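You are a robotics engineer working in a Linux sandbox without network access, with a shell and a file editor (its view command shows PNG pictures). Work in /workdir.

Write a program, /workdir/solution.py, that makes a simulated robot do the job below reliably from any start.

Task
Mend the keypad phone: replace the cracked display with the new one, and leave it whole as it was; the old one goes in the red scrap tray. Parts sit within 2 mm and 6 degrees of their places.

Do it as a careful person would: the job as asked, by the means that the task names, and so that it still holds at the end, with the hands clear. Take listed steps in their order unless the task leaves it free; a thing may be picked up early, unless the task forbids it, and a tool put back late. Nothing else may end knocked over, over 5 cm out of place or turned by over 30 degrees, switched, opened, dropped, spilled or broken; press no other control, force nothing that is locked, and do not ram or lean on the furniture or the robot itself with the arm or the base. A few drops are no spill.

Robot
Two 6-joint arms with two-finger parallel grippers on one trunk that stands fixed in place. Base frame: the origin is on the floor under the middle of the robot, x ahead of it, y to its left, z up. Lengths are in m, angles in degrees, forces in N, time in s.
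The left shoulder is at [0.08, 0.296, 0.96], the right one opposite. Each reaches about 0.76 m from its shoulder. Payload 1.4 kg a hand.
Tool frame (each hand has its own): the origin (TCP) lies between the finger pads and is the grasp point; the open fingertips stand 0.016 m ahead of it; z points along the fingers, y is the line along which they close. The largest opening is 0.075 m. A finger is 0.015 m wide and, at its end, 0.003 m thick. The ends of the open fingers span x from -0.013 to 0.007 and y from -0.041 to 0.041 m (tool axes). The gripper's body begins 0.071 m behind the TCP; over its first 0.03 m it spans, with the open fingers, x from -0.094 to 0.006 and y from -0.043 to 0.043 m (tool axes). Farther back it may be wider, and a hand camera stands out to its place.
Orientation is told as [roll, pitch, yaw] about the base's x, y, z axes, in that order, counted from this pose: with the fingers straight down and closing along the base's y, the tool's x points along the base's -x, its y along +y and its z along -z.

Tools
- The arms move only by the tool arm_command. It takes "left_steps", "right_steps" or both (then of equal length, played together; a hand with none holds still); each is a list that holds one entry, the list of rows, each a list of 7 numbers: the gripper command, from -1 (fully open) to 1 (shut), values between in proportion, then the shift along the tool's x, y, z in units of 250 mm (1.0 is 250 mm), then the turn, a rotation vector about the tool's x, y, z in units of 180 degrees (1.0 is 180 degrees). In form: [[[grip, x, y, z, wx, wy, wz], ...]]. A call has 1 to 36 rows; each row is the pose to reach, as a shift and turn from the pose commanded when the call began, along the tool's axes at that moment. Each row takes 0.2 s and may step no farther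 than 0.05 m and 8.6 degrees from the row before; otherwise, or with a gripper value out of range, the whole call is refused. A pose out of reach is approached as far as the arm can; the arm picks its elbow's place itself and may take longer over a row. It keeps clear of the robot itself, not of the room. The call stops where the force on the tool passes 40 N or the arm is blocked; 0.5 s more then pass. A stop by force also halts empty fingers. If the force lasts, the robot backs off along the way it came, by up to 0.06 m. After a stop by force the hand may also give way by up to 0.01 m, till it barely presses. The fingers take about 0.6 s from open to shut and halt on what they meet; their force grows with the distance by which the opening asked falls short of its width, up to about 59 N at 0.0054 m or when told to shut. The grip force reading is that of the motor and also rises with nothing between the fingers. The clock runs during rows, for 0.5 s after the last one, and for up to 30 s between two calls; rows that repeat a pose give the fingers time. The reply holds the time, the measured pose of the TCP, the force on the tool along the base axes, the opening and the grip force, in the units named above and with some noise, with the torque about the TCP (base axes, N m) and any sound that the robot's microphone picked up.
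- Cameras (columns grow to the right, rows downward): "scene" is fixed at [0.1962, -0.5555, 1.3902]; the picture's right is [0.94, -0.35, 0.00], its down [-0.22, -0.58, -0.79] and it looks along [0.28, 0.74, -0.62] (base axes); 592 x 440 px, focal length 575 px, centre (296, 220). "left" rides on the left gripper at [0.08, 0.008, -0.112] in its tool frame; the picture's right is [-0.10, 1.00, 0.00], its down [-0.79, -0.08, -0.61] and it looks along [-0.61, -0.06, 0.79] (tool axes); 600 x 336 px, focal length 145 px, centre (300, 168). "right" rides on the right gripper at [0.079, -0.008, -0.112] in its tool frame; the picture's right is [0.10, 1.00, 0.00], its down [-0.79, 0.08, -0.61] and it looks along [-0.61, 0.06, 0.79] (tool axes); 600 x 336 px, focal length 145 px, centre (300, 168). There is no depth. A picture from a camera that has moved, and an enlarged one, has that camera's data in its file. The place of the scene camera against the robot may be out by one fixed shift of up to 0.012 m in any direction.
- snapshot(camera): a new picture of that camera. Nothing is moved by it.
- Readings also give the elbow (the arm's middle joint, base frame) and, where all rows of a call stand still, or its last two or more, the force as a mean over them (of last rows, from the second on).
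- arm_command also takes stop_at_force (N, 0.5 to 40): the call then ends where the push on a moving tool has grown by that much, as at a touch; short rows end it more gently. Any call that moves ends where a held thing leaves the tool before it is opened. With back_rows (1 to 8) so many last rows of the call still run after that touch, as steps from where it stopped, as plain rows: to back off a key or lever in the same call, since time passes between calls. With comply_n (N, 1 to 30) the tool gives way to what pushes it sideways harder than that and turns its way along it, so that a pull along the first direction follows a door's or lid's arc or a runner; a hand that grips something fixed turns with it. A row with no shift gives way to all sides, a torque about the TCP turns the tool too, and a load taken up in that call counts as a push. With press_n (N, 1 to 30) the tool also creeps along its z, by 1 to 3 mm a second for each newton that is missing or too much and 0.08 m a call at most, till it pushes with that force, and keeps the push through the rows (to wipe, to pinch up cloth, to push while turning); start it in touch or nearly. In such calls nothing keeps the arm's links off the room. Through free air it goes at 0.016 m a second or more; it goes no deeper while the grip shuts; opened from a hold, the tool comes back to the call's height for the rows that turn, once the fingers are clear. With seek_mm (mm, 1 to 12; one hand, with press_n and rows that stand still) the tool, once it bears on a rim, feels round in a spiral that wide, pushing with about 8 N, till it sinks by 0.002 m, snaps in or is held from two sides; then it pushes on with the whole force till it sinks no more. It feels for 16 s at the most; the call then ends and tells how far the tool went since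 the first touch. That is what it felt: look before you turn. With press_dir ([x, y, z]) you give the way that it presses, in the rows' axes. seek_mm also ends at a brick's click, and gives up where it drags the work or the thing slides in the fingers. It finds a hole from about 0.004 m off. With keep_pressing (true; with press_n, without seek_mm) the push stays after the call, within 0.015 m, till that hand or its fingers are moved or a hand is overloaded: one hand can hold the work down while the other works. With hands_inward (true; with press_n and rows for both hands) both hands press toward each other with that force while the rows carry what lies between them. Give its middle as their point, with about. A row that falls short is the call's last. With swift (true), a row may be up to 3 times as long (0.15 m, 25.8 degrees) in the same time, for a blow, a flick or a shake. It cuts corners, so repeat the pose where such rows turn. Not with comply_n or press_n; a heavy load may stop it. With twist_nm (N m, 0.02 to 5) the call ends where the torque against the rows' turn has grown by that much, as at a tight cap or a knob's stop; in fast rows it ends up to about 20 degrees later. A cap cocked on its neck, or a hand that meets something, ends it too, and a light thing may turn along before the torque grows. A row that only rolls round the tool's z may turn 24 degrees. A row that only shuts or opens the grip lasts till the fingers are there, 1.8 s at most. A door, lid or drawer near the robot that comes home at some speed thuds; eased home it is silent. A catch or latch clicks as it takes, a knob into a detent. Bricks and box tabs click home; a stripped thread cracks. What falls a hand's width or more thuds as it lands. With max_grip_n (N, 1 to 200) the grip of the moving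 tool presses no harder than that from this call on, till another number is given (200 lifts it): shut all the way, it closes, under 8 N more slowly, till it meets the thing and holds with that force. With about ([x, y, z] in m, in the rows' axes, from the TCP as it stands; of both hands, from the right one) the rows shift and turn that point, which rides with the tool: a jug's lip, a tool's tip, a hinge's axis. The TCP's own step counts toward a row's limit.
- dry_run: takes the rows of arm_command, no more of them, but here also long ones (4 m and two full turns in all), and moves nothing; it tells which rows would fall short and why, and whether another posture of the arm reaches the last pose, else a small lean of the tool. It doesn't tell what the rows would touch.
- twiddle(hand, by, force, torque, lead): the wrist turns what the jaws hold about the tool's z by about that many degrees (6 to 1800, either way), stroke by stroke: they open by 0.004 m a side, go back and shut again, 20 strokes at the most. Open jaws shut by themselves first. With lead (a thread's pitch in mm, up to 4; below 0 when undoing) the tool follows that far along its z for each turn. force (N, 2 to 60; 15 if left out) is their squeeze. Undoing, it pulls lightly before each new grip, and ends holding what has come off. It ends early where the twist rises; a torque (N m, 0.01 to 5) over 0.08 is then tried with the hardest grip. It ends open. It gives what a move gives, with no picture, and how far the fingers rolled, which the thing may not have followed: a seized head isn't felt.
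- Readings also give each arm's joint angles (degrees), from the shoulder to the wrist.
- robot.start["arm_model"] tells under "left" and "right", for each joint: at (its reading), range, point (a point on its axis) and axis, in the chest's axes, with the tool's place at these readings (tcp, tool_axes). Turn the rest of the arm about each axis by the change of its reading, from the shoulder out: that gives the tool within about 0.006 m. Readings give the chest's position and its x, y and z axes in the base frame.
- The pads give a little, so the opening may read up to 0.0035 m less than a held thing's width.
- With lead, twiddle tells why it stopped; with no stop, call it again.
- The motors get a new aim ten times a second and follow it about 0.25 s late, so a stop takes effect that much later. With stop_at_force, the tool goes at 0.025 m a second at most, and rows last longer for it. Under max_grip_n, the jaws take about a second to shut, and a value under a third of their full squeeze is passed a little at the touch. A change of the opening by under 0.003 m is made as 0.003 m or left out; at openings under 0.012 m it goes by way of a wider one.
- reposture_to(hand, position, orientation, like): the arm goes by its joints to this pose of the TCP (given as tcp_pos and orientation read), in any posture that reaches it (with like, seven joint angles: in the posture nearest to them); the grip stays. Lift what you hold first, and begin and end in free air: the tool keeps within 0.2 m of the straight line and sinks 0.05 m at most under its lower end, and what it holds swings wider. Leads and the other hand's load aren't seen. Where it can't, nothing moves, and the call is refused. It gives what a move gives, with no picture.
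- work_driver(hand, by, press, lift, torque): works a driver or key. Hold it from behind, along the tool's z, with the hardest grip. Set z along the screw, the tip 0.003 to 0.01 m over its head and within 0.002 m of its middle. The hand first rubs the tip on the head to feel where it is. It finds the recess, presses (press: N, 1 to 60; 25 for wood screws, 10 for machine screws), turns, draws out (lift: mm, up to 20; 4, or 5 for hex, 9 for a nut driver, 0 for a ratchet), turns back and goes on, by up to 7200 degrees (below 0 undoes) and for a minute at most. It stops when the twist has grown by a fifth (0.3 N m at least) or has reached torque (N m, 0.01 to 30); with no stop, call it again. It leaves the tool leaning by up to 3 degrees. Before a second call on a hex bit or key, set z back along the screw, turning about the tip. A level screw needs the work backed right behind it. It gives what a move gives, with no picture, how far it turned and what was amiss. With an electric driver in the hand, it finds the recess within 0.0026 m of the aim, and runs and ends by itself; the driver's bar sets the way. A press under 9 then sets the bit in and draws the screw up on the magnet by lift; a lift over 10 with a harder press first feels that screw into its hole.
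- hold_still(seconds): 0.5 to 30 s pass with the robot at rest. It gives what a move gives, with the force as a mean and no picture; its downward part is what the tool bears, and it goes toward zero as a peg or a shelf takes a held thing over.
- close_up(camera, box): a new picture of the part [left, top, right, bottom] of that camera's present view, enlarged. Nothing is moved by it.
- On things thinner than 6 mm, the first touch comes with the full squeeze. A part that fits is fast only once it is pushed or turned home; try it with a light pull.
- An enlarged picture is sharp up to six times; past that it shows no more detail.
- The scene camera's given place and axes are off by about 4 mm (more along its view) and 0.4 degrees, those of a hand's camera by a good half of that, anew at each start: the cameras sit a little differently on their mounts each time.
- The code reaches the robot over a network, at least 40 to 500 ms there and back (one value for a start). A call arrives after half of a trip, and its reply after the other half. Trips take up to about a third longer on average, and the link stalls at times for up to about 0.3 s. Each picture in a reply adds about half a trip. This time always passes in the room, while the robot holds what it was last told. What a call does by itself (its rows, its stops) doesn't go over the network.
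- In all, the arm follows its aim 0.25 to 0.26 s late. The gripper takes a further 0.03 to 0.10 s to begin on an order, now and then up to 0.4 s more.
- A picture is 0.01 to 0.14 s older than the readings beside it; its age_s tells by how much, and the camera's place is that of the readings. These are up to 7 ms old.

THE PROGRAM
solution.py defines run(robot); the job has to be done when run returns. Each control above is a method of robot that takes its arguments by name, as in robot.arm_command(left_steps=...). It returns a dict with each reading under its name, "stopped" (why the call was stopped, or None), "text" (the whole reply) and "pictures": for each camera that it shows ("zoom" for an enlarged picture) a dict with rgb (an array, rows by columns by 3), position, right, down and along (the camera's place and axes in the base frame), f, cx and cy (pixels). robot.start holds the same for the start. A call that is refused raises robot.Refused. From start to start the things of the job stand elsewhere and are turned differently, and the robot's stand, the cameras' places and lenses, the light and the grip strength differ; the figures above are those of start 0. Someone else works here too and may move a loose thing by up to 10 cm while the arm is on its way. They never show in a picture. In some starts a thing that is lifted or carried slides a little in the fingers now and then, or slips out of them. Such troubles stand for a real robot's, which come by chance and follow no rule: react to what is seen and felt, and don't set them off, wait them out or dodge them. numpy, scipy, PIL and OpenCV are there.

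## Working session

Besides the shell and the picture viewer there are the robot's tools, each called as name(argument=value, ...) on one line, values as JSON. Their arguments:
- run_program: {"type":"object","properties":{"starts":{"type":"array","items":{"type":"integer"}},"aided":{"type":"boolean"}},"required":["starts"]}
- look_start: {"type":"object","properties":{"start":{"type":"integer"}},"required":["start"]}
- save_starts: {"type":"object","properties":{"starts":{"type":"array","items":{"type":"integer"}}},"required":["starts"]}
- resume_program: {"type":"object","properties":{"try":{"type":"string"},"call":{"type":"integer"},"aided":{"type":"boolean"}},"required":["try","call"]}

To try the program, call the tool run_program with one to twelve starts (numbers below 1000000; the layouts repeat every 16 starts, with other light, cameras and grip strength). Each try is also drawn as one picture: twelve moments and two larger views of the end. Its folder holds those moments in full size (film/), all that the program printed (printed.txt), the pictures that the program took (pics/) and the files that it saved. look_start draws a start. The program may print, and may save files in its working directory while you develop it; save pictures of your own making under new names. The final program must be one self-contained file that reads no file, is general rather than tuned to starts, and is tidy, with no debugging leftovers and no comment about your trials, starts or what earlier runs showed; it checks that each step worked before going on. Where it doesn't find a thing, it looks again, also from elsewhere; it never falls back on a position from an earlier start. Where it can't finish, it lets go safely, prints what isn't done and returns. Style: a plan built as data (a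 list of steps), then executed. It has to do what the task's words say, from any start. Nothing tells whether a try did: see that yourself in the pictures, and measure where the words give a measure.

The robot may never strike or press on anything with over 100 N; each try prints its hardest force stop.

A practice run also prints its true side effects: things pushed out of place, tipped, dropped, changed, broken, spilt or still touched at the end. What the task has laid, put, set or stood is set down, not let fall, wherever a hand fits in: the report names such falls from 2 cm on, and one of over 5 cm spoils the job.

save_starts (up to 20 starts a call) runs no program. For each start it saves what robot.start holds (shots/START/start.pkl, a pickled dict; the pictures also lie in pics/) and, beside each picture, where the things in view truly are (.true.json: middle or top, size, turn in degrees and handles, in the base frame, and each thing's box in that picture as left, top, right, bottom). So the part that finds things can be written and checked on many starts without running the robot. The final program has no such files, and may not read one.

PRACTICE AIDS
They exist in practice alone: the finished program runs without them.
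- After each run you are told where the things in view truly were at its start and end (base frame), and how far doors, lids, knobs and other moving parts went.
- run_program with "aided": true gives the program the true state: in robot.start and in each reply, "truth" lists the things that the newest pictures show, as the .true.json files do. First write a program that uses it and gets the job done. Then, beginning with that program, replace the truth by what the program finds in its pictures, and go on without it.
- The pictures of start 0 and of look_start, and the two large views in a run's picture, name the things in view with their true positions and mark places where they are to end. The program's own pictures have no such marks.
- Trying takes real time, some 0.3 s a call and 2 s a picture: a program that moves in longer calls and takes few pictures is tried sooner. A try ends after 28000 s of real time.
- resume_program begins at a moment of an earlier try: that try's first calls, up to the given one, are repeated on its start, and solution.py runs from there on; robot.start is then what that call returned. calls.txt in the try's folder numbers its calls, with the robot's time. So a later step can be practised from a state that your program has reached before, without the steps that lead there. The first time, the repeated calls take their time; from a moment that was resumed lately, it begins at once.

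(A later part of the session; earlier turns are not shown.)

```bash
cd /workdir && cat src/a_vision.py src/b_models.py
```

```text
"""Replace the cracked display of the keypad phone.

Lengths are in mm and angles in degrees. Poses are 4 x 4 matrices in the frame of the repair jig:
its origin is on the table under the middle of the phone, x points to the keypad and z up.
Things are located by fitting solid models to the colour borders in the hand cameras' pictures.
"""
import copy
import itertools

import cv2
import numpy as np
from scipy.spatial.transform import Rotation


class Trouble(Exception):
    """A step did not go as planned."""


# ---------------------------------------------------------------- geometry

def frame(shift=(0, 0, 0), turn=(0, 0, 0)):
    pose = np.eye(4)
    pose[:3, :3] = Rotation.from_rotvec(turn, degrees=True).as_matrix()
    pose[:3, 3] = shift
    return pose


def inv(pose):
    return np.linalg.inv(pose)


def apply(pose, points):
    return points @ pose[:3, :3].T + pose[:3, 3]


def twist(pose):
    return np.r_[pose[:3, 3], Rotation.from_matrix(pose[:3, :3]).as_rotvec(degrees=True)]


def gap(a, b):
    """Shift and turn from pose a to pose b, along the axes that both are given in."""
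    turn = Rotation.from_matrix(b[:3, :3] @ a[:3, :3].T).as_rotvec(degrees=True)
    return np.r_[b[:3, 3] - a[:3, 3], turn]


def raised(pose, height):
    return frame((0, 0, height)) @ pose


def heading(pose):
    return np.degrees(np.arctan2(pose[1, 0], pose[0, 0]))


def quarters(pose):
    """By how many quarter turns about its y a thing has toppled."""
    return round(np.arctan2(-pose[2, 0], pose[2, 2]) / (np.pi / 2))


def flat(x, y, z, yaw=0):
    return frame((x, y, z), (0, 0, yaw))


# ---------------------------------------------------------------- solid models

COLOURS = dict(  # red, green, blue, how far the log brightness may vary, and if unusual, the hue
    table=(150, 120, 85, .3), plate=(180, 185, 195, .25), plate_side=(115, 105, 100, .4),
    orange=(170, 80, 45, .25), orange_side=(105, 42, 18, .3), black=(42, 43, 45, .3),
    blue=(48, 68, 125, .35), yellow=(175, 130, 20, .35), white=(200, 202, 205, .25),
    red=(180, 55, 48, .3), red_side=(135, 33, 28, .3), green=(60, 145, 80, .3),
    glass=(30, 34, 42, .5), teal=(10, 135, 180, .3), finger=(52, 51, 50, .3),
    circuit=(50, 90, 72, .4), ivory=(200, 202, 190, .25), steel=(135, 143, 155, .45),
    steel_side=(100, 92, 78, .5), grey=(150, 153, 157, .35), backdrop=(150, 145, 135, .3, .5),
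    unknown=(110, 110, 110, 9))
PAINTS = list(COLOURS)


def shade(rgb):
    """Log brightness, and two log colour ratios that shadows hardly change."""
    r, g, b = np.moveaxis(np.log(np.asarray(rgb, np.float32) + 20), -1, 0)
    return np.stack([(r + g + b) / 3, r - g, b - g], -1)


SHADES = shade([COLOURS[name][:3] for name in PAINTS])
SPREADS = np.array([np.diag(np.r_[colour[3], np.resize(colour[4:] or .035, 2)]) ** 2 + np.outer(hue, hue)
                    for colour, hue in zip(COLOURS.values(), SHADES * [0, .25, .25])])


def outline(box, z, radii):
    (x0, x1), (y0, y1) = sorted(box[:2]), sorted(box[2:])
    points = []
    for k, (x, y, dx, dy) in enumerate([(x1, y1, -1, -1), (x0, y1, 1, -1),
                                        (x0, y0, 1, 1), (x1, y0, -1, 1)]):
        for a in np.radians(90 * k + np.linspace(0, 90, 5 if radii[k] else 1)):
            points.append([x + radii[k] * (dx + np.cos(a)), y + radii[k] * (dy + np.sin(a)), z])
    return np.array(points)


class Solid:
    """A block over the box (x0, x1, y0, y1) that may taper to another box at its top.

    `edges` names those that are looked for: t(op), b(ottom) and v(ertical).
    """

    def __init__(self, box, z0, z1, paint, radii=(0, 0, 0, 0), top=None, side=None, edges='tbv'):
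        low, high = outline(box, z0, radii), outline(top or box, z1, radii)
        normals = np.cross(np.roll(low, -1, 0) - low, high - low)
        normals /= np.linalg.norm(normals, axis=1)[:, None]
        self.planes = np.vstack([[0, 0, 1, -z1], [0, 0, -1, z0],
                                 np.c_[normals, -(normals * low).sum(1)]])
        ends = dict(t=(high, np.roll(high, -1, 0)), b=(low, np.roll(low, -1, 0)), v=(low, high))
        self.edges = np.concatenate([np.zeros((0, 2, 3))] + [np.stack(ends[k], 1) for k in edges])
        side = side or (paint + '_side' if paint + '_side' in COLOURS else paint)
        self.paints = np.array([PAINTS.index(paint)] + [PAINTS.index(side)] * (len(low) + 1))
        self.corners = np.vstack([low, high])

    def moved(self, pose):
        other = copy.copy(self)
        other.corners, other.edges = apply(pose, self.corners), apply(pose, self.edges)
        other.planes = self.planes @ inv(pose)
        return other


def corners(solids):
    return np.vstack([solid.corners for solid in solids])


def cast(scene, rays):
    """Depth and paint where the rays meet a scene of (solids, pose in the camera) pairs."""
    depth = np.full(len(rays), np.inf)
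    paint = np.full(len(rays), PAINTS.index('unknown'))
    for solids, pose in scene:
        origin, ways = inv(pose)[:3, 3], rays @ pose[:3, :3]
        for solid in solids:
            seen = apply(pose, solid.corners)
            near = np.arange(len(rays))
            if seen[:, 2].min() > 1:
                span = seen[:, :2] / seen[:, 2:]
                near = near[((rays[:, :2] >= span.min(0)) & (rays[:, :2] <= span.max(0))).all(1)]
            slope = ways[near] @ solid.planes[:, :3].T + 1e-12
            reach = -(solid.planes[:, :3] @ origin + solid.planes[:, 3]) / slope
            entries = np.where(slope < 0, reach, -np.inf)
            entry, leave = entries.max(1), np.where(slope > 0, reach, np.inf).min(1)
            hit = (entry <= leave) & (entry > 0) & (entry < depth[near])
            depth[near[hit]] = entry[hit]
            paint[near[hit]] = solid.paints[entries.argmax(1)[hit]]
    return depth, paint


# ---------------------------------------------------------------- seeing

class Picture:
    def __init__(self, data):
        self.rgb = data['rgb']  #dev
        self.smooth = cv2.GaussianBlur(data['rgb'].astype(np.float32), (0, 0), .7)
        self.size = np.array(self.smooth.shape[1::-1])
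        self.focal, self.centre = data['f'], np.array([data['cx'], data['cy']]) - .5
        self.pose = frame(np.array(data['position']) * 1000)
        axes = np.array([data['right'], data['down'], data['along']]).T
        self.pose[:3, :3] = Rotation.from_matrix(axes).as_matrix()

    def project(self, points):
        return self.centre + self.focal * points[..., :2] / np.maximum(points[..., 2:], 10)

    def rays(self, pixels):
        return np.c_[(pixels - self.centre) / self.focal, np.ones(len(pixels))]

    def holds(self, pixels):
        return ((pixels > 3) & (pixels < self.size - 4)).all(-1)

    def sample(self, pixels):
        pixels = pixels.astype(np.float32)
        return cv2.remap(self.smooth, pixels[..., 0], pixels[..., 1], cv2.INTER_LINEAR,
                         borderMode=cv2.BORDER_REPLICATE)


class Borders:
    """Points on a model's edges at which a change of colour should show in the picture."""

    def __init__(self, picture, solids, pose, others, spacing=5):
        self.picture = picture
        edges = np.concatenate([solid.edges for solid in solids])
        ends = picture.project(apply(pose, edges))
        counts = np.minimum(np.linalg.norm(ends[:, 1] - ends[:, 0], axis=1) / spacing + .5, 150)
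        counts = counts.astype(int)
        edges = np.repeat(edges, counts, axis=0)
        shares = np.concatenate([(np.arange(n) + .5) / max(n, 1) for n in counts])
        self.ways = edges[:, 1] - edges[:, 0]
        self.points = edges[:, 0] + self.ways * shares[:, None]
        pixels, normals = self.in_picture(pose)
        beside = pixels + np.array([-2, -.05, .05, 2])[:, None, None] * normals
        depth, paint = cast([(solids, pose)] + others, picture.rays(beside.reshape(-1, 2)))
        depth, paint = depth.reshape(4, -1), paint.reshape(4, -1)
        step = SHADES[paint[3]] - SHADES[paint[0]]
        metric = np.linalg.inv(SPREADS[paint[0]] + SPREADS[paint[3]])
        own_depth = apply(pose, self.points)[:, 2]
        keep = (picture.holds(pixels) & (own_depth > 20) & (depth[1:3].min(0) > own_depth - .4)
                & (paint[0] == paint[1]) & (paint[2] == paint[3])
                & (paint != PAINTS.index('unknown')).all(0)
                & (np.einsum('ni,nij,nj->n', step, metric, step) > 2))
        self.points, self.ways = self.points[keep], self.ways[keep]
        self.step, self.metric = step[keep], metric[keep]
        self.weights = np.einsum('nij,nj->ni', self.metric, self.step)

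    def in_picture(self, pose):
        pixels = self.picture.project(apply(pose, self.points))
        along = self.picture.project(apply(pose, self.points + 1e-4 * self.ways)) - pixels
        along /= np.linalg.norm(along, axis=1)[:, None] + 1e-12
        return pixels, np.c_[-along[:, 1], along[:, 0]]

    def match(self, pose, reach):
        """For each point the nearest such change within reach: place, normal and strength."""
        pixels, normals = self.in_picture(pose)
        offsets = np.arange(-reach - 2, reach + 2.01, .5)
        lines = pixels[:, None] + offsets[:, None] * normals[:, None]
        along = (normals[:, ::-1] * [1, -1])[:, None]
        profile = sum(self.picture.sample(lines + k * along) for k in (-1.5, 0, 1.5)) / 3
        offsets = offsets[4:-4]
        slope = np.linalg.norm(profile[:, 5:-3] - profile[:, 3:-5], axis=2)
        step = shade(profile[:, 8:]) - shade(profile[:, :-8])
        size = (self.weights * self.step).sum(1)[:, None]
        share = np.maximum(np.einsum('ntc,nc->nt', step, self.weights) / size, 0)
        likeness = share * np.sqrt(size / (((step @ self.metric) * step).sum(2) + 1e-6))
        peak = np.zeros_like(slope)
        peak[:, 1:-1] = (slope[:, 1:-1] >= slope[:, :-2]) & (slope[:, 1:-1] > slope[:, 2:])
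        score = (peak * np.minimum(share / .4, 1 + .1 * np.minimum(share, 1))
                 * np.clip((likeness - .3) / .4, 0, 1) * np.minimum(slope / 5, 1))
        best = np.clip((score * np.exp(-.5 * (offsets / reach) ** 2)).argmax(1), 1, len(offsets) - 2)
        rows = np.arange(len(best))
        a, b, c = (slope[rows, best + k] for k in (-1, 0, 1))
        found = offsets[best] + .25 * np.clip((a - c) / np.minimum(a - 2 * b + c, -1e-6), -1, 1)
        strength = np.minimum(score[rows, best], 1)
        return pixels + found[:, None] * normals, normals, strength * (strength > .2)


class Fit:
    """A model's pose in the camera, refined from a guess that is good to about `leeway`.

    `quality` is the share of the expected borders that the picture bears out.
    """

    def __init__(self, picture, solids, guess, others, leeway, reaches=(8, 5, 3, 2, 2)):
        self.pose, self.quality, self.count = guess, 0., 0
        prior = self.certainty = np.diag(np.array(leeway, float) ** -2)
        for reach in reaches:
            borders = Borders(picture, solids, self.pose, others)
            if len(borders.points) < 15:
                self.quality = 0.
                return
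            goals, normals, strength = borders.match(self.pose, reach)
            for _ in range(4):
                seen = apply(self.pose, borders.points)
                miss = ((goals - picture.project(seen)) * normals).sum(1)
                push = np.c_[normals, -(normals * seen[:, :2]).sum(1) / seen[:, 2]]
                push = push * (picture.focal / seen[:, 2:]) @ self.pose[:3, :3]
                effect = np.c_[push, np.radians(np.cross(borders.points, push))]
                weight = strength / (1 + (3 * miss / reach) ** 2) ** 2 / 4
                self.certainty = effect.T @ (effect * weight[:, None]) + prior
                move = np.linalg.solve(self.certainty, effect.T @ (weight * miss)
                                       + prior @ twist(inv(self.pose) @ guess))
                self.pose = self.pose @ frame(move[:3], move[3:])
            borne_out = (strength > 0) & (np.abs(miss) < 1.2)
            self.quality, self.count = borne_out.mean(), borne_out.sum()
            self.points, self.good = borders.points, borne_out  #dev


HUE_FIRST = np.float32([1, 6, 6])


def align(picture, solids, guess, others, span, turn=0):
    """The shift and turn of a guessed pose in its own plane that suits the picture best."""
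    borders = Borders(picture, solids, guess, others, spacing=9)
    if len(borders.points) < 8:
        return guess
    blur = max(2, span / 12 * picture.focal / guess[2, 3] / 1.5)
    image = cv2.GaussianBlur(shade(picture.smooth), (0, 0), blur) * HUE_FIRST
    slopes = np.dstack([cv2.Sobel(image, -1, 1, 0), cv2.Sobel(image, -1, 0, 1)]) / 8
    slopes /= np.linalg.norm(slopes, axis=2, keepdims=True) + .08 / blur
    colour = borders.weights / HUE_FIRST
    colour /= np.linalg.norm(colour, axis=1)[:, None]
    x, y = np.meshgrid(*[np.linspace(-span, span, 25)] * 2)
    shifts = np.c_[x.ravel(), y.ravel(), np.zeros(x.size)]
    best = (-1, guess)
    for yaw in np.linspace(-turn, turn, 2 * int(np.ceil(turn / 2.5)) + 1):
        pose = guess @ flat(0, 0, 0, yaw)
        normals = borders.in_picture(pose)[1]
        wanted = np.c_[normals[:, :1] * colour, normals[:, 1:] * colour].astype(np.float32)
        points = apply(pose, borders.points) + (shifts @ guess[:3, :3].T)[:, None]
        pixels = np.round(picture.project(points)).astype(int)
        inside = picture.holds(pixels)
        pixels[~inside] = 0
        agreement = np.einsum('snc,nc->sn', slopes[pixels[..., 1], pixels[..., 0]], wanted)
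        scores = (np.maximum(agreement, 0) ** 2 * inside).mean(1)
        if scores.max() > best[0]:
            best = (scores.max(), guess @ flat(*shifts[scores.argmax()], yaw))
    return best[1]


def from_above(picture, view, box, height, grain):
    """The level plane at that height as a map of shades, its points, and their pixels."""
    x, y = np.meshgrid(np.arange(box[0], box[1], grain), np.arange(box[2], box[3], grain))
    points = np.dstack([x, y, np.full(x.shape, height)])
    pixels = picture.project(apply(view, points))
    return shade(picture.sample(pixels)), points, pixels


def sightings(picture, view, solids, foot, box, yaws, ground='table', count=3, grain=2.):
    """The upright poses in a box of the table at which the picture looks most like a model."""
    def softened(shades):
        return cv2.GaussianBlur(np.float32(shades * [1, 3, 3]), (0, 0), 1)

    extent = corners(solids)
    top, radius = extent[:, 2].max(), np.linalg.norm(extent[:, :2], axis=1).max() + 6
    slant = inv(view)[:3, 3] - [np.mean(box[:2]), np.mean(box[2:]), foot]
    shear = np.eye(4)
    shear[:2, 2:] = np.outer(slant[:2] / slant[2], [-1, top])
    steps = np.arange(-int(radius / grain), int(radius / grain) + 1) * grain
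    wider = np.array(box) + [-radius, radius, -radius, radius]
    image, points, _ = from_above(picture, view, wider, foot + top, grain)
    tint = image - SHADES[PAINTS.index('table')]
    bare = (np.abs(tint) < [.6, .2, .2]).all(2)
    image = softened(image - (np.median(tint[bare], axis=0) if bare.mean() > .1 else 0))
    found, far = [], frame((0, 0, 5000), (180, 0, 0))
    floor = [Solid(centred(900, 900), -5, 0, ground, edges='')]
    for yaw in yaws:
        seen = [solid.moved(shear @ flat(0, 0, 0, yaw)) for solid in solids]
        size = np.abs(corners(seen)[:, :2]).max(0) + 3
        x, y = np.meshgrid(steps[np.abs(steps) <= size[0]], steps[np.abs(steps) <= size[1]])
        rays = np.c_[x.ravel() / 5000, -y.ravel() / 5000, np.ones(x.size)]
        pattern = softened(SHADES[cast([(seen + floor, far)], rays)[1].reshape(x.shape)])
        contrast = ((pattern - SHADES[PAINTS.index(ground)] * [1, 3, 3]) ** 2).sum()
        scores = 1 - cv2.matchTemplate(image, pattern, cv2.TM_SQDIFF) / contrast
        scores = np.float32(scores)
        for _ in range(count):
            row, column = np.unravel_index(scores.argmax(), scores.shape)
            place = points[row + x.shape[0] // 2, column + x.shape[1] // 2]
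            found.append((scores[row, column], flat(place[0], place[1], foot, yaw)))
            cv2.circle(scores, (int(column), int(row)), int(radius / grain / 2), -1, -1)
    chosen = []
    for score, pose in sorted(found, key=lambda entry: -entry[0]):
        apart = all(np.linalg.norm(gap(pose, other)[:2]) > radius / 2 for other in chosen)
        if score > .2 and apart and len(chosen) < count:
            chosen.append(pose)
            print('     sighting', round(float(score), 2), np.round(pose[:2, 3]), round(heading(pose)))  #dev
    return chosen


def strewn(picture, view, solids, around, slants, others):
    """The best fits of a model near a point, from starts at these slants and heights."""
    leeway, fits, bare = (10, 10, 10, 20, 20, 20), [], others[:1]
    middle = frame(-(corners(solids).min(0) + corners(solids).max(0)) / 2)
    for (pitch, roll, height), yaw in itertools.product(slants, range(0, 360, 30)):
        slant = frame(turn=(roll, pitch, 0)) @ middle
        start = align(picture, [solid.moved(slant) for solid in solids],
                      view @ flat(*around[:2], height, yaw), bare, 24, 15)
        fits.append(Fit(picture, solids, start @ slant, bare, leeway, (12, 8, 4)))
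    return [Fit(picture, solids, fit.pose, others, leeway, (8, 5, 3, 2, 2))
            for fit in sorted(fits, key=lambda fit: -fit.quality * fit.count)[:8]]


# ---------------------------------------------------------------- the things

BOTH = (-1, 1)
TABLE = [Solid((-900, 900, -900, 900), -5, 0, 'table', edges='')]
BACKDROP = [([Solid((-5000, 5000, -5000, 5000), 1000, 1001, 'backdrop', edges='')], np.eye(4))]


def centred(x, y):
    return -x, x, -y, y


def jig_model():
    solids = [Solid(centred(88, 43), 0, 8, 'plate', [6] * 4, edges='t'),
              Solid((-30, 30, -41.5, -34), 8, 8.05, 'unknown', edges=''),
              Solid(centred(55, 16), 8, 20.6, 'unknown', edges='')]
    for s in BOTH:
        solids += [Solid((s * 28, s * 40, t * 27.6, t * 33.5), 8, 23.8, 'orange') for t in BOTH]
        solids += [Solid((s * 67, s * 72.5, -13, 13), 8, 23.8, 'orange'),
                   Solid((s * 65.1, s * 67, -13, 13), 8, 23.8, 'unknown', edges='')]
    return solids


def body_model():
    solids = [Solid(centred(65, 26), 0, 8.4, 'black', [7] * 4),
              Solid(centred(60.2, 22.15), 8, 8.42, 'circuit', edges='t'),
              Solid((9.1, 48.2, -19.1, 19.1), 8.4, 10, 'ivory', edges='t'),
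              Solid((-58.6, -51.6, -7.4, 7.4), 8.4, 12, 'plate', side='unknown', edges='t'),
              Solid((48.3, 49.6, -19.3, 19.3), 8.4, 11.5, 'black', top=(49.4, 49.6, -19.3, 19.3))]
    for s in BOTH:
        solids += [Solid((-43.35, -4.65, s * 16.85, s * 18), 8.4, 10.2, 'ivory',
                         top=(-43.35, -4.65, s * 17.25, s * 18)),
                   Solid((s * 19.35 - 24, s * 20.5 - 24, -16.85, 16.85), 8.4, 10.2, 'ivory',
                         top=(s * 19.75 - 24, s * 20.5 - 24, -16.85, 16.85)),
                   Solid((1.7, 48.3, s * 19.3, s * 20.6), 8.4, 11.5, 'black',
                         top=(1.7, 48.3, s * 20.4, s * 20.6))]
    return solids


def display_model():
    return [Solid(centred(19, 16.5), 0, 5, 'ivory'),
            Solid(centred(17.5, 15), 4.9, 5.02, 'glass', edges='t')]


def retainer_model():
    solids = [Solid((22.2, 31.3, -10, 10), 0, 1.6, 'steel', edges='t')]
    for s in BOTH:
        solids += [Solid((-22.2, 22.2, s * 15.15, s * 19.7), 6, 7, 'steel', edges='t'),
                   Solid((s * 17.1, s * 22.2, -15.15, 15.15), 6, 7, 'steel', edges='t'),
                   Solid((-22.2, 22.2, s * 18.7, s * 19.7), 0, 6, 'unknown', edges=''),
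                   Solid((s * 21.2, s * 22.2, -19.7, 19.7), 0, 6, 'unknown', edges='')]
    return solids


def keypad_model():
    solids = [Solid(centred(23, 19), 0, 1.6, 'grey'), Solid(centred(21, 17), 1.6, 9.2, 'black')]
    for row, x in enumerate(np.arange(-2, 3) * 8.34):
        for y, paint in zip((-11.15, 0, 11.15), ['white'] * 3 if row else ['green', 'white', 'red']):
            solids.append(Solid((x - 3.72, x + 3.72, y - 5.12, y + 5.12), 9.2, 9.22, paint, edges='t'))
    return solids


def cover_model():
    low, high = 7.6, 9.2
    solids = [Solid((-6.5, 2.8, -26, 26), low, high, 'blue', top=(-6.5, 2.8, -25, 25))]
    for s, end, radii in ((-1, -42.5, (0, 7, 7, 0)), (1, 47.3, (7, 0, 0, 7))):
        solids += [Solid((end + s * 2, s * 65, -26, 26), 0, low, 'blue', radii),
                   Solid((end, s * 65, -26, 26), low, high, 'blue', radii, (end, s * 64, -25, 25)),
                   Solid((-44.5, 49.3, s * 24, s * 26), 0, low, 'blue')]
        for x0, x1, y in ((-42.5, -6.5, 15.5), (2.8, 47.3, 17.75)):
            solids.append(Solid((x0, x1, s * y, s * 26), low, high, 'blue', top=(x0, x1, s * y, s * 25)))
    return solids


def guard_model():
    return ([Solid(centred(4.5, 29.1), 11.6, 13.3, 'yellow'),
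             Solid(centred(4.5, 29.1), 13.3, 13.6, 'yellow', top=centred(4.2, 28.8))]
            + [Solid((-4.5, 4.5, s * 26.3, s * 29.1), 0, 11.6, 'yellow') for s in BOTH])


def tray_model():
    solids = [Solid(centred(55, 45), 0, 4, 'red', edges='')]
    for s in BOTH:
        solids += [Solid((-54, 54, s * 45, s * 50), 0, 22, 'red', edges='tb'),
                   Solid((s * 55, s * 60, -44, 44), 0, 22, 'red', edges='tb')]
        solids += [Solid((s * 54, s * 60, t * 44, t * 50), 0, 22, 'unknown', edges='') for t in BOTH]
    return solids


def board_model():
    return [Solid(centred(45, 40), 0, 3, 'teal'), Solid(centred(16, 13.5), 3, 13, 'teal', edges='')]


def finger_model(opening):
    sections = [(16, -4, 7, 0, 2.75), (1.8, -16.9, 7, 0, 5.26),
                (-11.5, -24.4, 7.1, 0, 7.55), (-45, -44.5, 7.2, .3, 21.4)]
    solids = []
    for s in BOTH:
        cuts = [(z, (x0, x1, s * (opening / 2 + y0), s * (opening / 2 + y1)))
                for z, x0, x1, y0, y1 in sections]
        solids += [Solid(box, z0, z1, 'finger', top=top, edges='tv')
                   for (z1, top), (z0, box) in zip(cuts, cuts[1:])]
    return solids
```

```bash
cd /workdir && cat src/c_arm.py dev.py
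```

```text
# ---------------------------------------------------------------- the arms

JOINTS = [0, 1, 3, 4, 5, 6]                       # the readings that belong to real joints
DOWN = np.diag([-1., 1., -1., 1.])                # the tool with its fingers straight down
TIPS = frame((1.5, 0, 16))                        # the middle of the fingertips in the tool frame
HAND = np.array([[-94, y, -71] for y in (-43, -14, 14, 43)] + [[95, 0, -112]])    # its outermost points
KNUCKLES = np.array([[x, y, z] for x, z in ((-30, -12), (-45, -28), (-62, -45))
                     for y in range(-50, 51, 25)])                    # the backs of the fingers
WIDE_OPEN = 75.
LAGS = np.array([[-.3, -1.05, -.5, -.45, -.4, -.25],    # what friction keeps from each joint after
                 [-.17, -.9, -.5, -.17, -.27, -.2],     # a long and a short move back,
                 [.17, .8, .15, .17, .27, .2],          # and a short and a long move forth
                 [.23, .85, .3, .4, .4, .25]])


def hand_pose(tips, turn=0, tilt=0):
    """The tool with its fingertips at a point, turned about the vertical and leaning back."""
    return frame(tips, (0, 0, turn)) @ DOWN @ frame(turn=(0, -tilt, 0)) @ inv(TIPS)


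def read_pose(reply, side):
    pose = frame(np.array(reply[side + '_tcp_pos']) * 1000)
    pose[:3, :3] = Rotation.from_euler('xyz', reply[side + '_orientation'], degrees=True).as_matrix()
    return pose @ DOWN


def steps_between(a, b):
    """The way from pose a to pose b in steps that a row may take."""
    span = twist(inv(a) @ b)
    count = int(max(np.linalg.norm(span[:3]) / 45, np.linalg.norm(span[3:]) / 8)) + 1
    return [a @ frame(span[:3] * k / count, span[3:] * k / count) for k in range(1, count + 1)]


class Chain:
    """An arm's kinematics in the robot's base frame."""

    def __init__(self, start, side):
        model = start['arm_model'][side]
        chest = np.array([0, 0, start['chest position'][2]])
        self.at, self.limits = np.array(model['at'])[JOINTS], np.array(model['range'])[JOINTS]
        self.points = (np.array(model['point'])[JOINTS] + chest) * 1000
        self.axes = np.array(model['axis'])[JOINTS]
        self.axes /= np.linalg.norm(self.axes, axis=1)[:, None]
        self.tool = frame((np.array(model['tcp']) + chest) * 1000)
        self.tool[:3, :3] = Rotation.from_matrix(np.array(model['tool_axes']).T).as_matrix()

    def motion(self, angles):
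        """The tool's pose, and how it changes with each joint."""
        turns = Rotation.from_rotvec(self.axes * (angles - self.at)[:, None], degrees=True)
        link, axes, points = np.eye(4), [], []
        for axis, point, turn in zip(self.axes, self.points, turns.as_matrix()):
            axes.append(link[:3, :3] @ axis)
            points.append(apply(link, point))
            link[:3, :3] = link[:3, :3] @ turn
            link[:3, 3] = points[-1] - link[:3, :3] @ point
        pose = link @ self.tool
        return pose, np.c_[np.radians(np.cross(axes, pose[:3, 3] - points)), axes].T

    def pose(self, angles):
        return self.motion(angles)[0]

    def solve(self, goal, angles):
        """The joint angles nearest to those given that reach a pose, and whether they do."""
        angles, scale = np.array(angles, float), np.array([1, 1, 1, 3, 3, 3])
        for _ in range(30):
            pose, effect = self.motion(angles)
            miss, effect = gap(pose, goal) * scale, effect * scale[:, None]
            if np.abs(miss).max() < 1e-3:
                return angles, True
            move = np.linalg.solve(effect.T @ effect + 1e-3 * np.eye(6), effect.T @ miss)
            angles += move * min(1, 30 / np.abs(move).max())
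        return angles, False


class Arm:
    """One arm, with a Kalman filter that learns from its camera where the hand truly is.

    The filter's state: six joint offsets, six backlashes, and the robot's place (x, y, z, yaw).
    """

    def __init__(self, robot, side):
        self.robot, self.side = robot, side
        self.chain = Chain(robot.start, side)
        self.angles, self.slack = self.chain.at.copy(), np.zeros(6)
        self.state = np.r_[np.zeros(6), .15, np.zeros(9)]
        self.doubt = np.diag(np.r_[1, 2, 3, 3, 2, 2, np.full(6, .07), 15, 15, 10, 2] ** 2)
        self.take(robot.start)
        self.aim, self.opening = read_pose(robot.start, side), WIDE_OPEN
        self.lens = Picture(robot.start['pictures'][side])
        self.eye = inv(self.aim) @ self.lens.pose
        self.calibrated, self.sounds = False, ''

    def take(self, reply):
        """Take in a reply's readings."""
        self.width = reply[self.side + '_grip_width'] * 1000
        self.force = np.array(reply[self.side + '_force'])
        angles = np.array(reply[self.side + '_joint angles'])[JOINTS]
        pose, effect = self.chain.motion(angles)
        angles += np.linalg.solve(effect.T @ effect + np.eye(6),
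                                  effect.T @ gap(pose, read_pose(reply, self.side)))
        change, self.angles = angles - self.angles, angles
        self.slack = np.clip(self.slack - change / .15, -1, 1)
        change = np.abs(change)
        self.doubt[:6, :6] += np.diag(.04 ** 2 * np.minimum(1, change / .3) + .03 ** 2 * change)

    def base(self, state=None):
        return flat(*(self.state if state is None else state)[12:16])

    def shoulder(self):
        return apply(self.base(), self.chain.points[0])[:2]

    def tool(self, state=None):
        state = self.state if state is None else state
        return self.base(state) @ self.chain.pose(self.angles + state[:6] + state[6:12] * self.slack)

    def view(self):
        """The jig frame as the camera sees it."""
        return inv(self.tool() @ self.eye)

    def correct(self, fit, place, loose=False):
        """Learn from the fit of a thing at a place; a loose thing's place is corrected with it."""
        def placed(state):
            return place @ flat(state[16], state[17], 0, state[18])

        def miss(state):
            return twist(inv(self.tool(state) @ self.eye @ fit.pose) @ placed(state))

        state = before = np.r_[self.state, 0, 0, 0]
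        doubt = np.diag(np.r_[np.zeros(16), np.full(3, 1e4 * loose)])
        doubt[:16, :16] = self.doubt
        noise = np.linalg.inv(fit.certainty) + .05 ** 2 * np.eye(6)
        for _ in range(3):
            error = miss(state)
            effect = np.array([(miss(state + d) - error) / .01 for d in .01 * np.eye(19)]).T
            gain = doubt @ effect.T @ np.linalg.inv(effect @ doubt @ effect.T + noise)
            state = before - gain @ (error + effect @ (before - state))
        self.state, self.doubt = state[:16], (doubt - gain @ effect @ doubt)[:16, :16]
        return placed(state)

    def angles_for(self, goal):
        """The readings at which the tool truly has this pose, or None if it is out of reach."""
        goal = inv(self.base()) @ goal
        out = goal[:2, 3] - self.chain.points[0, :2]
        sense = np.sign(self.chain.axes[0, 2])
        swing = sense * np.degrees(np.arctan2(out[1], out[0]))
        roll = (swing - sense * heading(goal @ DOWN) + 180) % 360 - 180
        angles, solved = self.chain.solve(goal, [swing, 50, 75, 50, 90, roll])
        angles[5] = (angles[5] + 180) % 360 - 180
        angles -= self.state[:6]
        low, high = self.chain.limits.T
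        if solved and (angles > low + 2).all() and (angles < high - 2).all() and angles[2] > 26:
            backlash = self.state[6:12]
            change = angles - backlash * self.slack - self.angles
            return angles - backlash * np.clip(self.slack - change / .05, -1, 1)
        return None

    def look(self, points, zoom=(2.4, 6)):
        """A close-up round these points of the jig frame."""
        size = self.lens.size
        pixels = self.lens.project(apply(self.view(), points))
        half = size / 2 / np.clip((size / (np.ptp(pixels, axis=0) + 10)).min(), *zoom)
        middle = np.clip((pixels.min(0) + pixels.max(0)) / 2, half, size - half)
        box = [int(round(value)) for value in np.r_[middle - half, middle + half]]
        return Picture(self.robot.close_up(camera=self.side, box=box)['pictures']['zoom'])

    def send(self, aims, **options):
        """Play poses of the base frame as rows. Gives the reason if the robot stopped them."""
        aims = [step for a, b in zip([self.aim] + aims, aims) for step in steps_between(a, b)]
        for first in range(0, len(aims), 36):
            moves = [twist(inv(self.aim) @ aim) for aim in aims[first:first + 36]]
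            rows = [np.r_[1 - 2 * self.opening / WIDE_OPEN, move[:3] / 250, move[3:] / 180].tolist()
                    for move in moves]
            reply = self.robot.arm_command(**{self.side + '_steps': [rows]}, **options)
            before, aimed = self.angles, self.chain.solve(self.aim, self.angles)[0]  #dev
            self.take(reply)
            self.aim = aims[first + len(rows) - 1]
            self.robot.note('send', self.side, before, aimed, self.angles, self.chain.solve(self.aim, self.angles)[0], len(rows), options, self.width, self.force)  #dev
            self.sounds += str(reply.get('heard', ''))
            if reply['stopped']:
                self.aim = read_pose(reply, self.side)
                print('    stopped:', reply['stopped'][:110])  #dev
                return reply['stopped']
        return None

    def move(self, goal, pace=30., **options):
        """Go straight to a pose at `pace` mm a row, making up for each joint's friction."""
        angles = self.angles_for(goal)
        if angles is None:
            raise Trouble('a pose is out of reach')
        aimed = self.chain.solve(self.aim, self.angles)[0]
        change = angles - self.angles
        moving = np.abs(change) > .06
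        lag = [np.interp(part, (-1, -.06, .06, 1), lags) for part, lags in zip(change, LAGS.T)]
        lag = np.where(moving, lag, aimed - self.angles)
        first, last = self.angles + lag, self.angles + lag + change * moving
        if np.abs(change).max() > 8:
            first = aimed
        ends = [self.chain.pose(first), self.chain.pose(last)]
        count = max(np.linalg.norm(gap(*ends)[:3]) / pace, np.abs(change).max() / 6)
        shares = np.linspace(0, 1, int(np.ceil(max(1.25 * count, 2))) + 1)
        aims = []
        for share in shares - .035 * np.sin(2 * np.pi * shares):
            aims.append(self.chain.pose(first + share * (last - first)))
            aims[-1][2, 3] = (1 - share) * ends[0][2, 3] + share * ends[1][2, 3]
        return self.send(aims, **options)

    def settle(self):
        """Drop the push that a press or a stop has left on, and know the aim anew."""
        pose = self.chain.pose(self.angles + LAGS.mean(0))
        orientation = Rotation.from_matrix((pose @ DOWN)[:3, :3]).as_euler('xyz', degrees=True)
        self.take(self.robot.reposture_to(hand=self.side, position=(pose[:3, 3] / 1000).tolist(),
                                          orientation=orientation.tolist(),
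                                          like=np.insert(self.angles, 2, 0).tolist()))
        self.aim = pose

    def ease(self, share):
        """Take back a share of the downward push, so that the hand neither sinks on nor jumps."""
        push = max(0, gap(self.aim, self.chain.pose(self.angles))[2])
        self.send([raised(self.aim, push * share * k / 4) for k in range(1, 5)])

    def press(self, force, rows, **options):
        """Push straight down; the force builds up while the rows last."""
        down = (self.aim[:3, :3].T @ [0, 0, -1]).tolist()
        self.send([self.aim] * rows, press_n=force, press_dir=down, **options)
        print('    press', force, rows, F(self.force), self.sounds)  #dev
        self.settle()

    def grip(self, opening, rows=4, **options):
        self.opening = opening
        return self.send([self.aim] * rows, **options)


import pickle, time
np.set_printoptions(suppress=True, linewidth=200, precision=2)
class Log:
    def __init__(s, robot): s.r = robot; s.start = robot.start; s.log = []; s.Refused = robot.Refused; s.last = robot.start; s.n = 0
    def __getattr__(s, n):
        f = getattr(s.r, n)
        def g(**kw):
            r = f(**kw); s.log.append((n, kw, r)); s.n += 1
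            if 'clock' in r: s.last = r
            return r
        return g
    def note(s, *x): s.log.append(('note', tuple(dict(vars(v)) if isinstance(v, Fit) else copy.deepcopy(v) for v in x), None))
    def save(s): pickle.dump((s.start, s.log), open('log.pkl', 'wb'))
def F(v): return ' '.join(f'{x:5.1f}' for x in np.atleast_1d(v))

import builtins
_lines = []
def print(*a):
    line = ' '.join(str(x) for x in a); _lines.append(line)
    if line.startswith(('TROUBLE', 'Trouble', 'Not', 'While')): builtins.print(line)
def _save(s):
    open('dev.txt', 'w').write('\n'.join(_lines) + '\n')
    for n, kw, r in s.log:
        for p in (r or {}).get('pictures', {}).values():
            if isinstance(p.get('rgb'), np.ndarray): p.pop('rgb')
    pickle.dump((s.start, s.log), open('log.pkl', 'wb'))
Log.save = _save
_run = run
def run(robot):
    robot = Log(robot)
    try: _run(robot)
    finally: robot.save()
```

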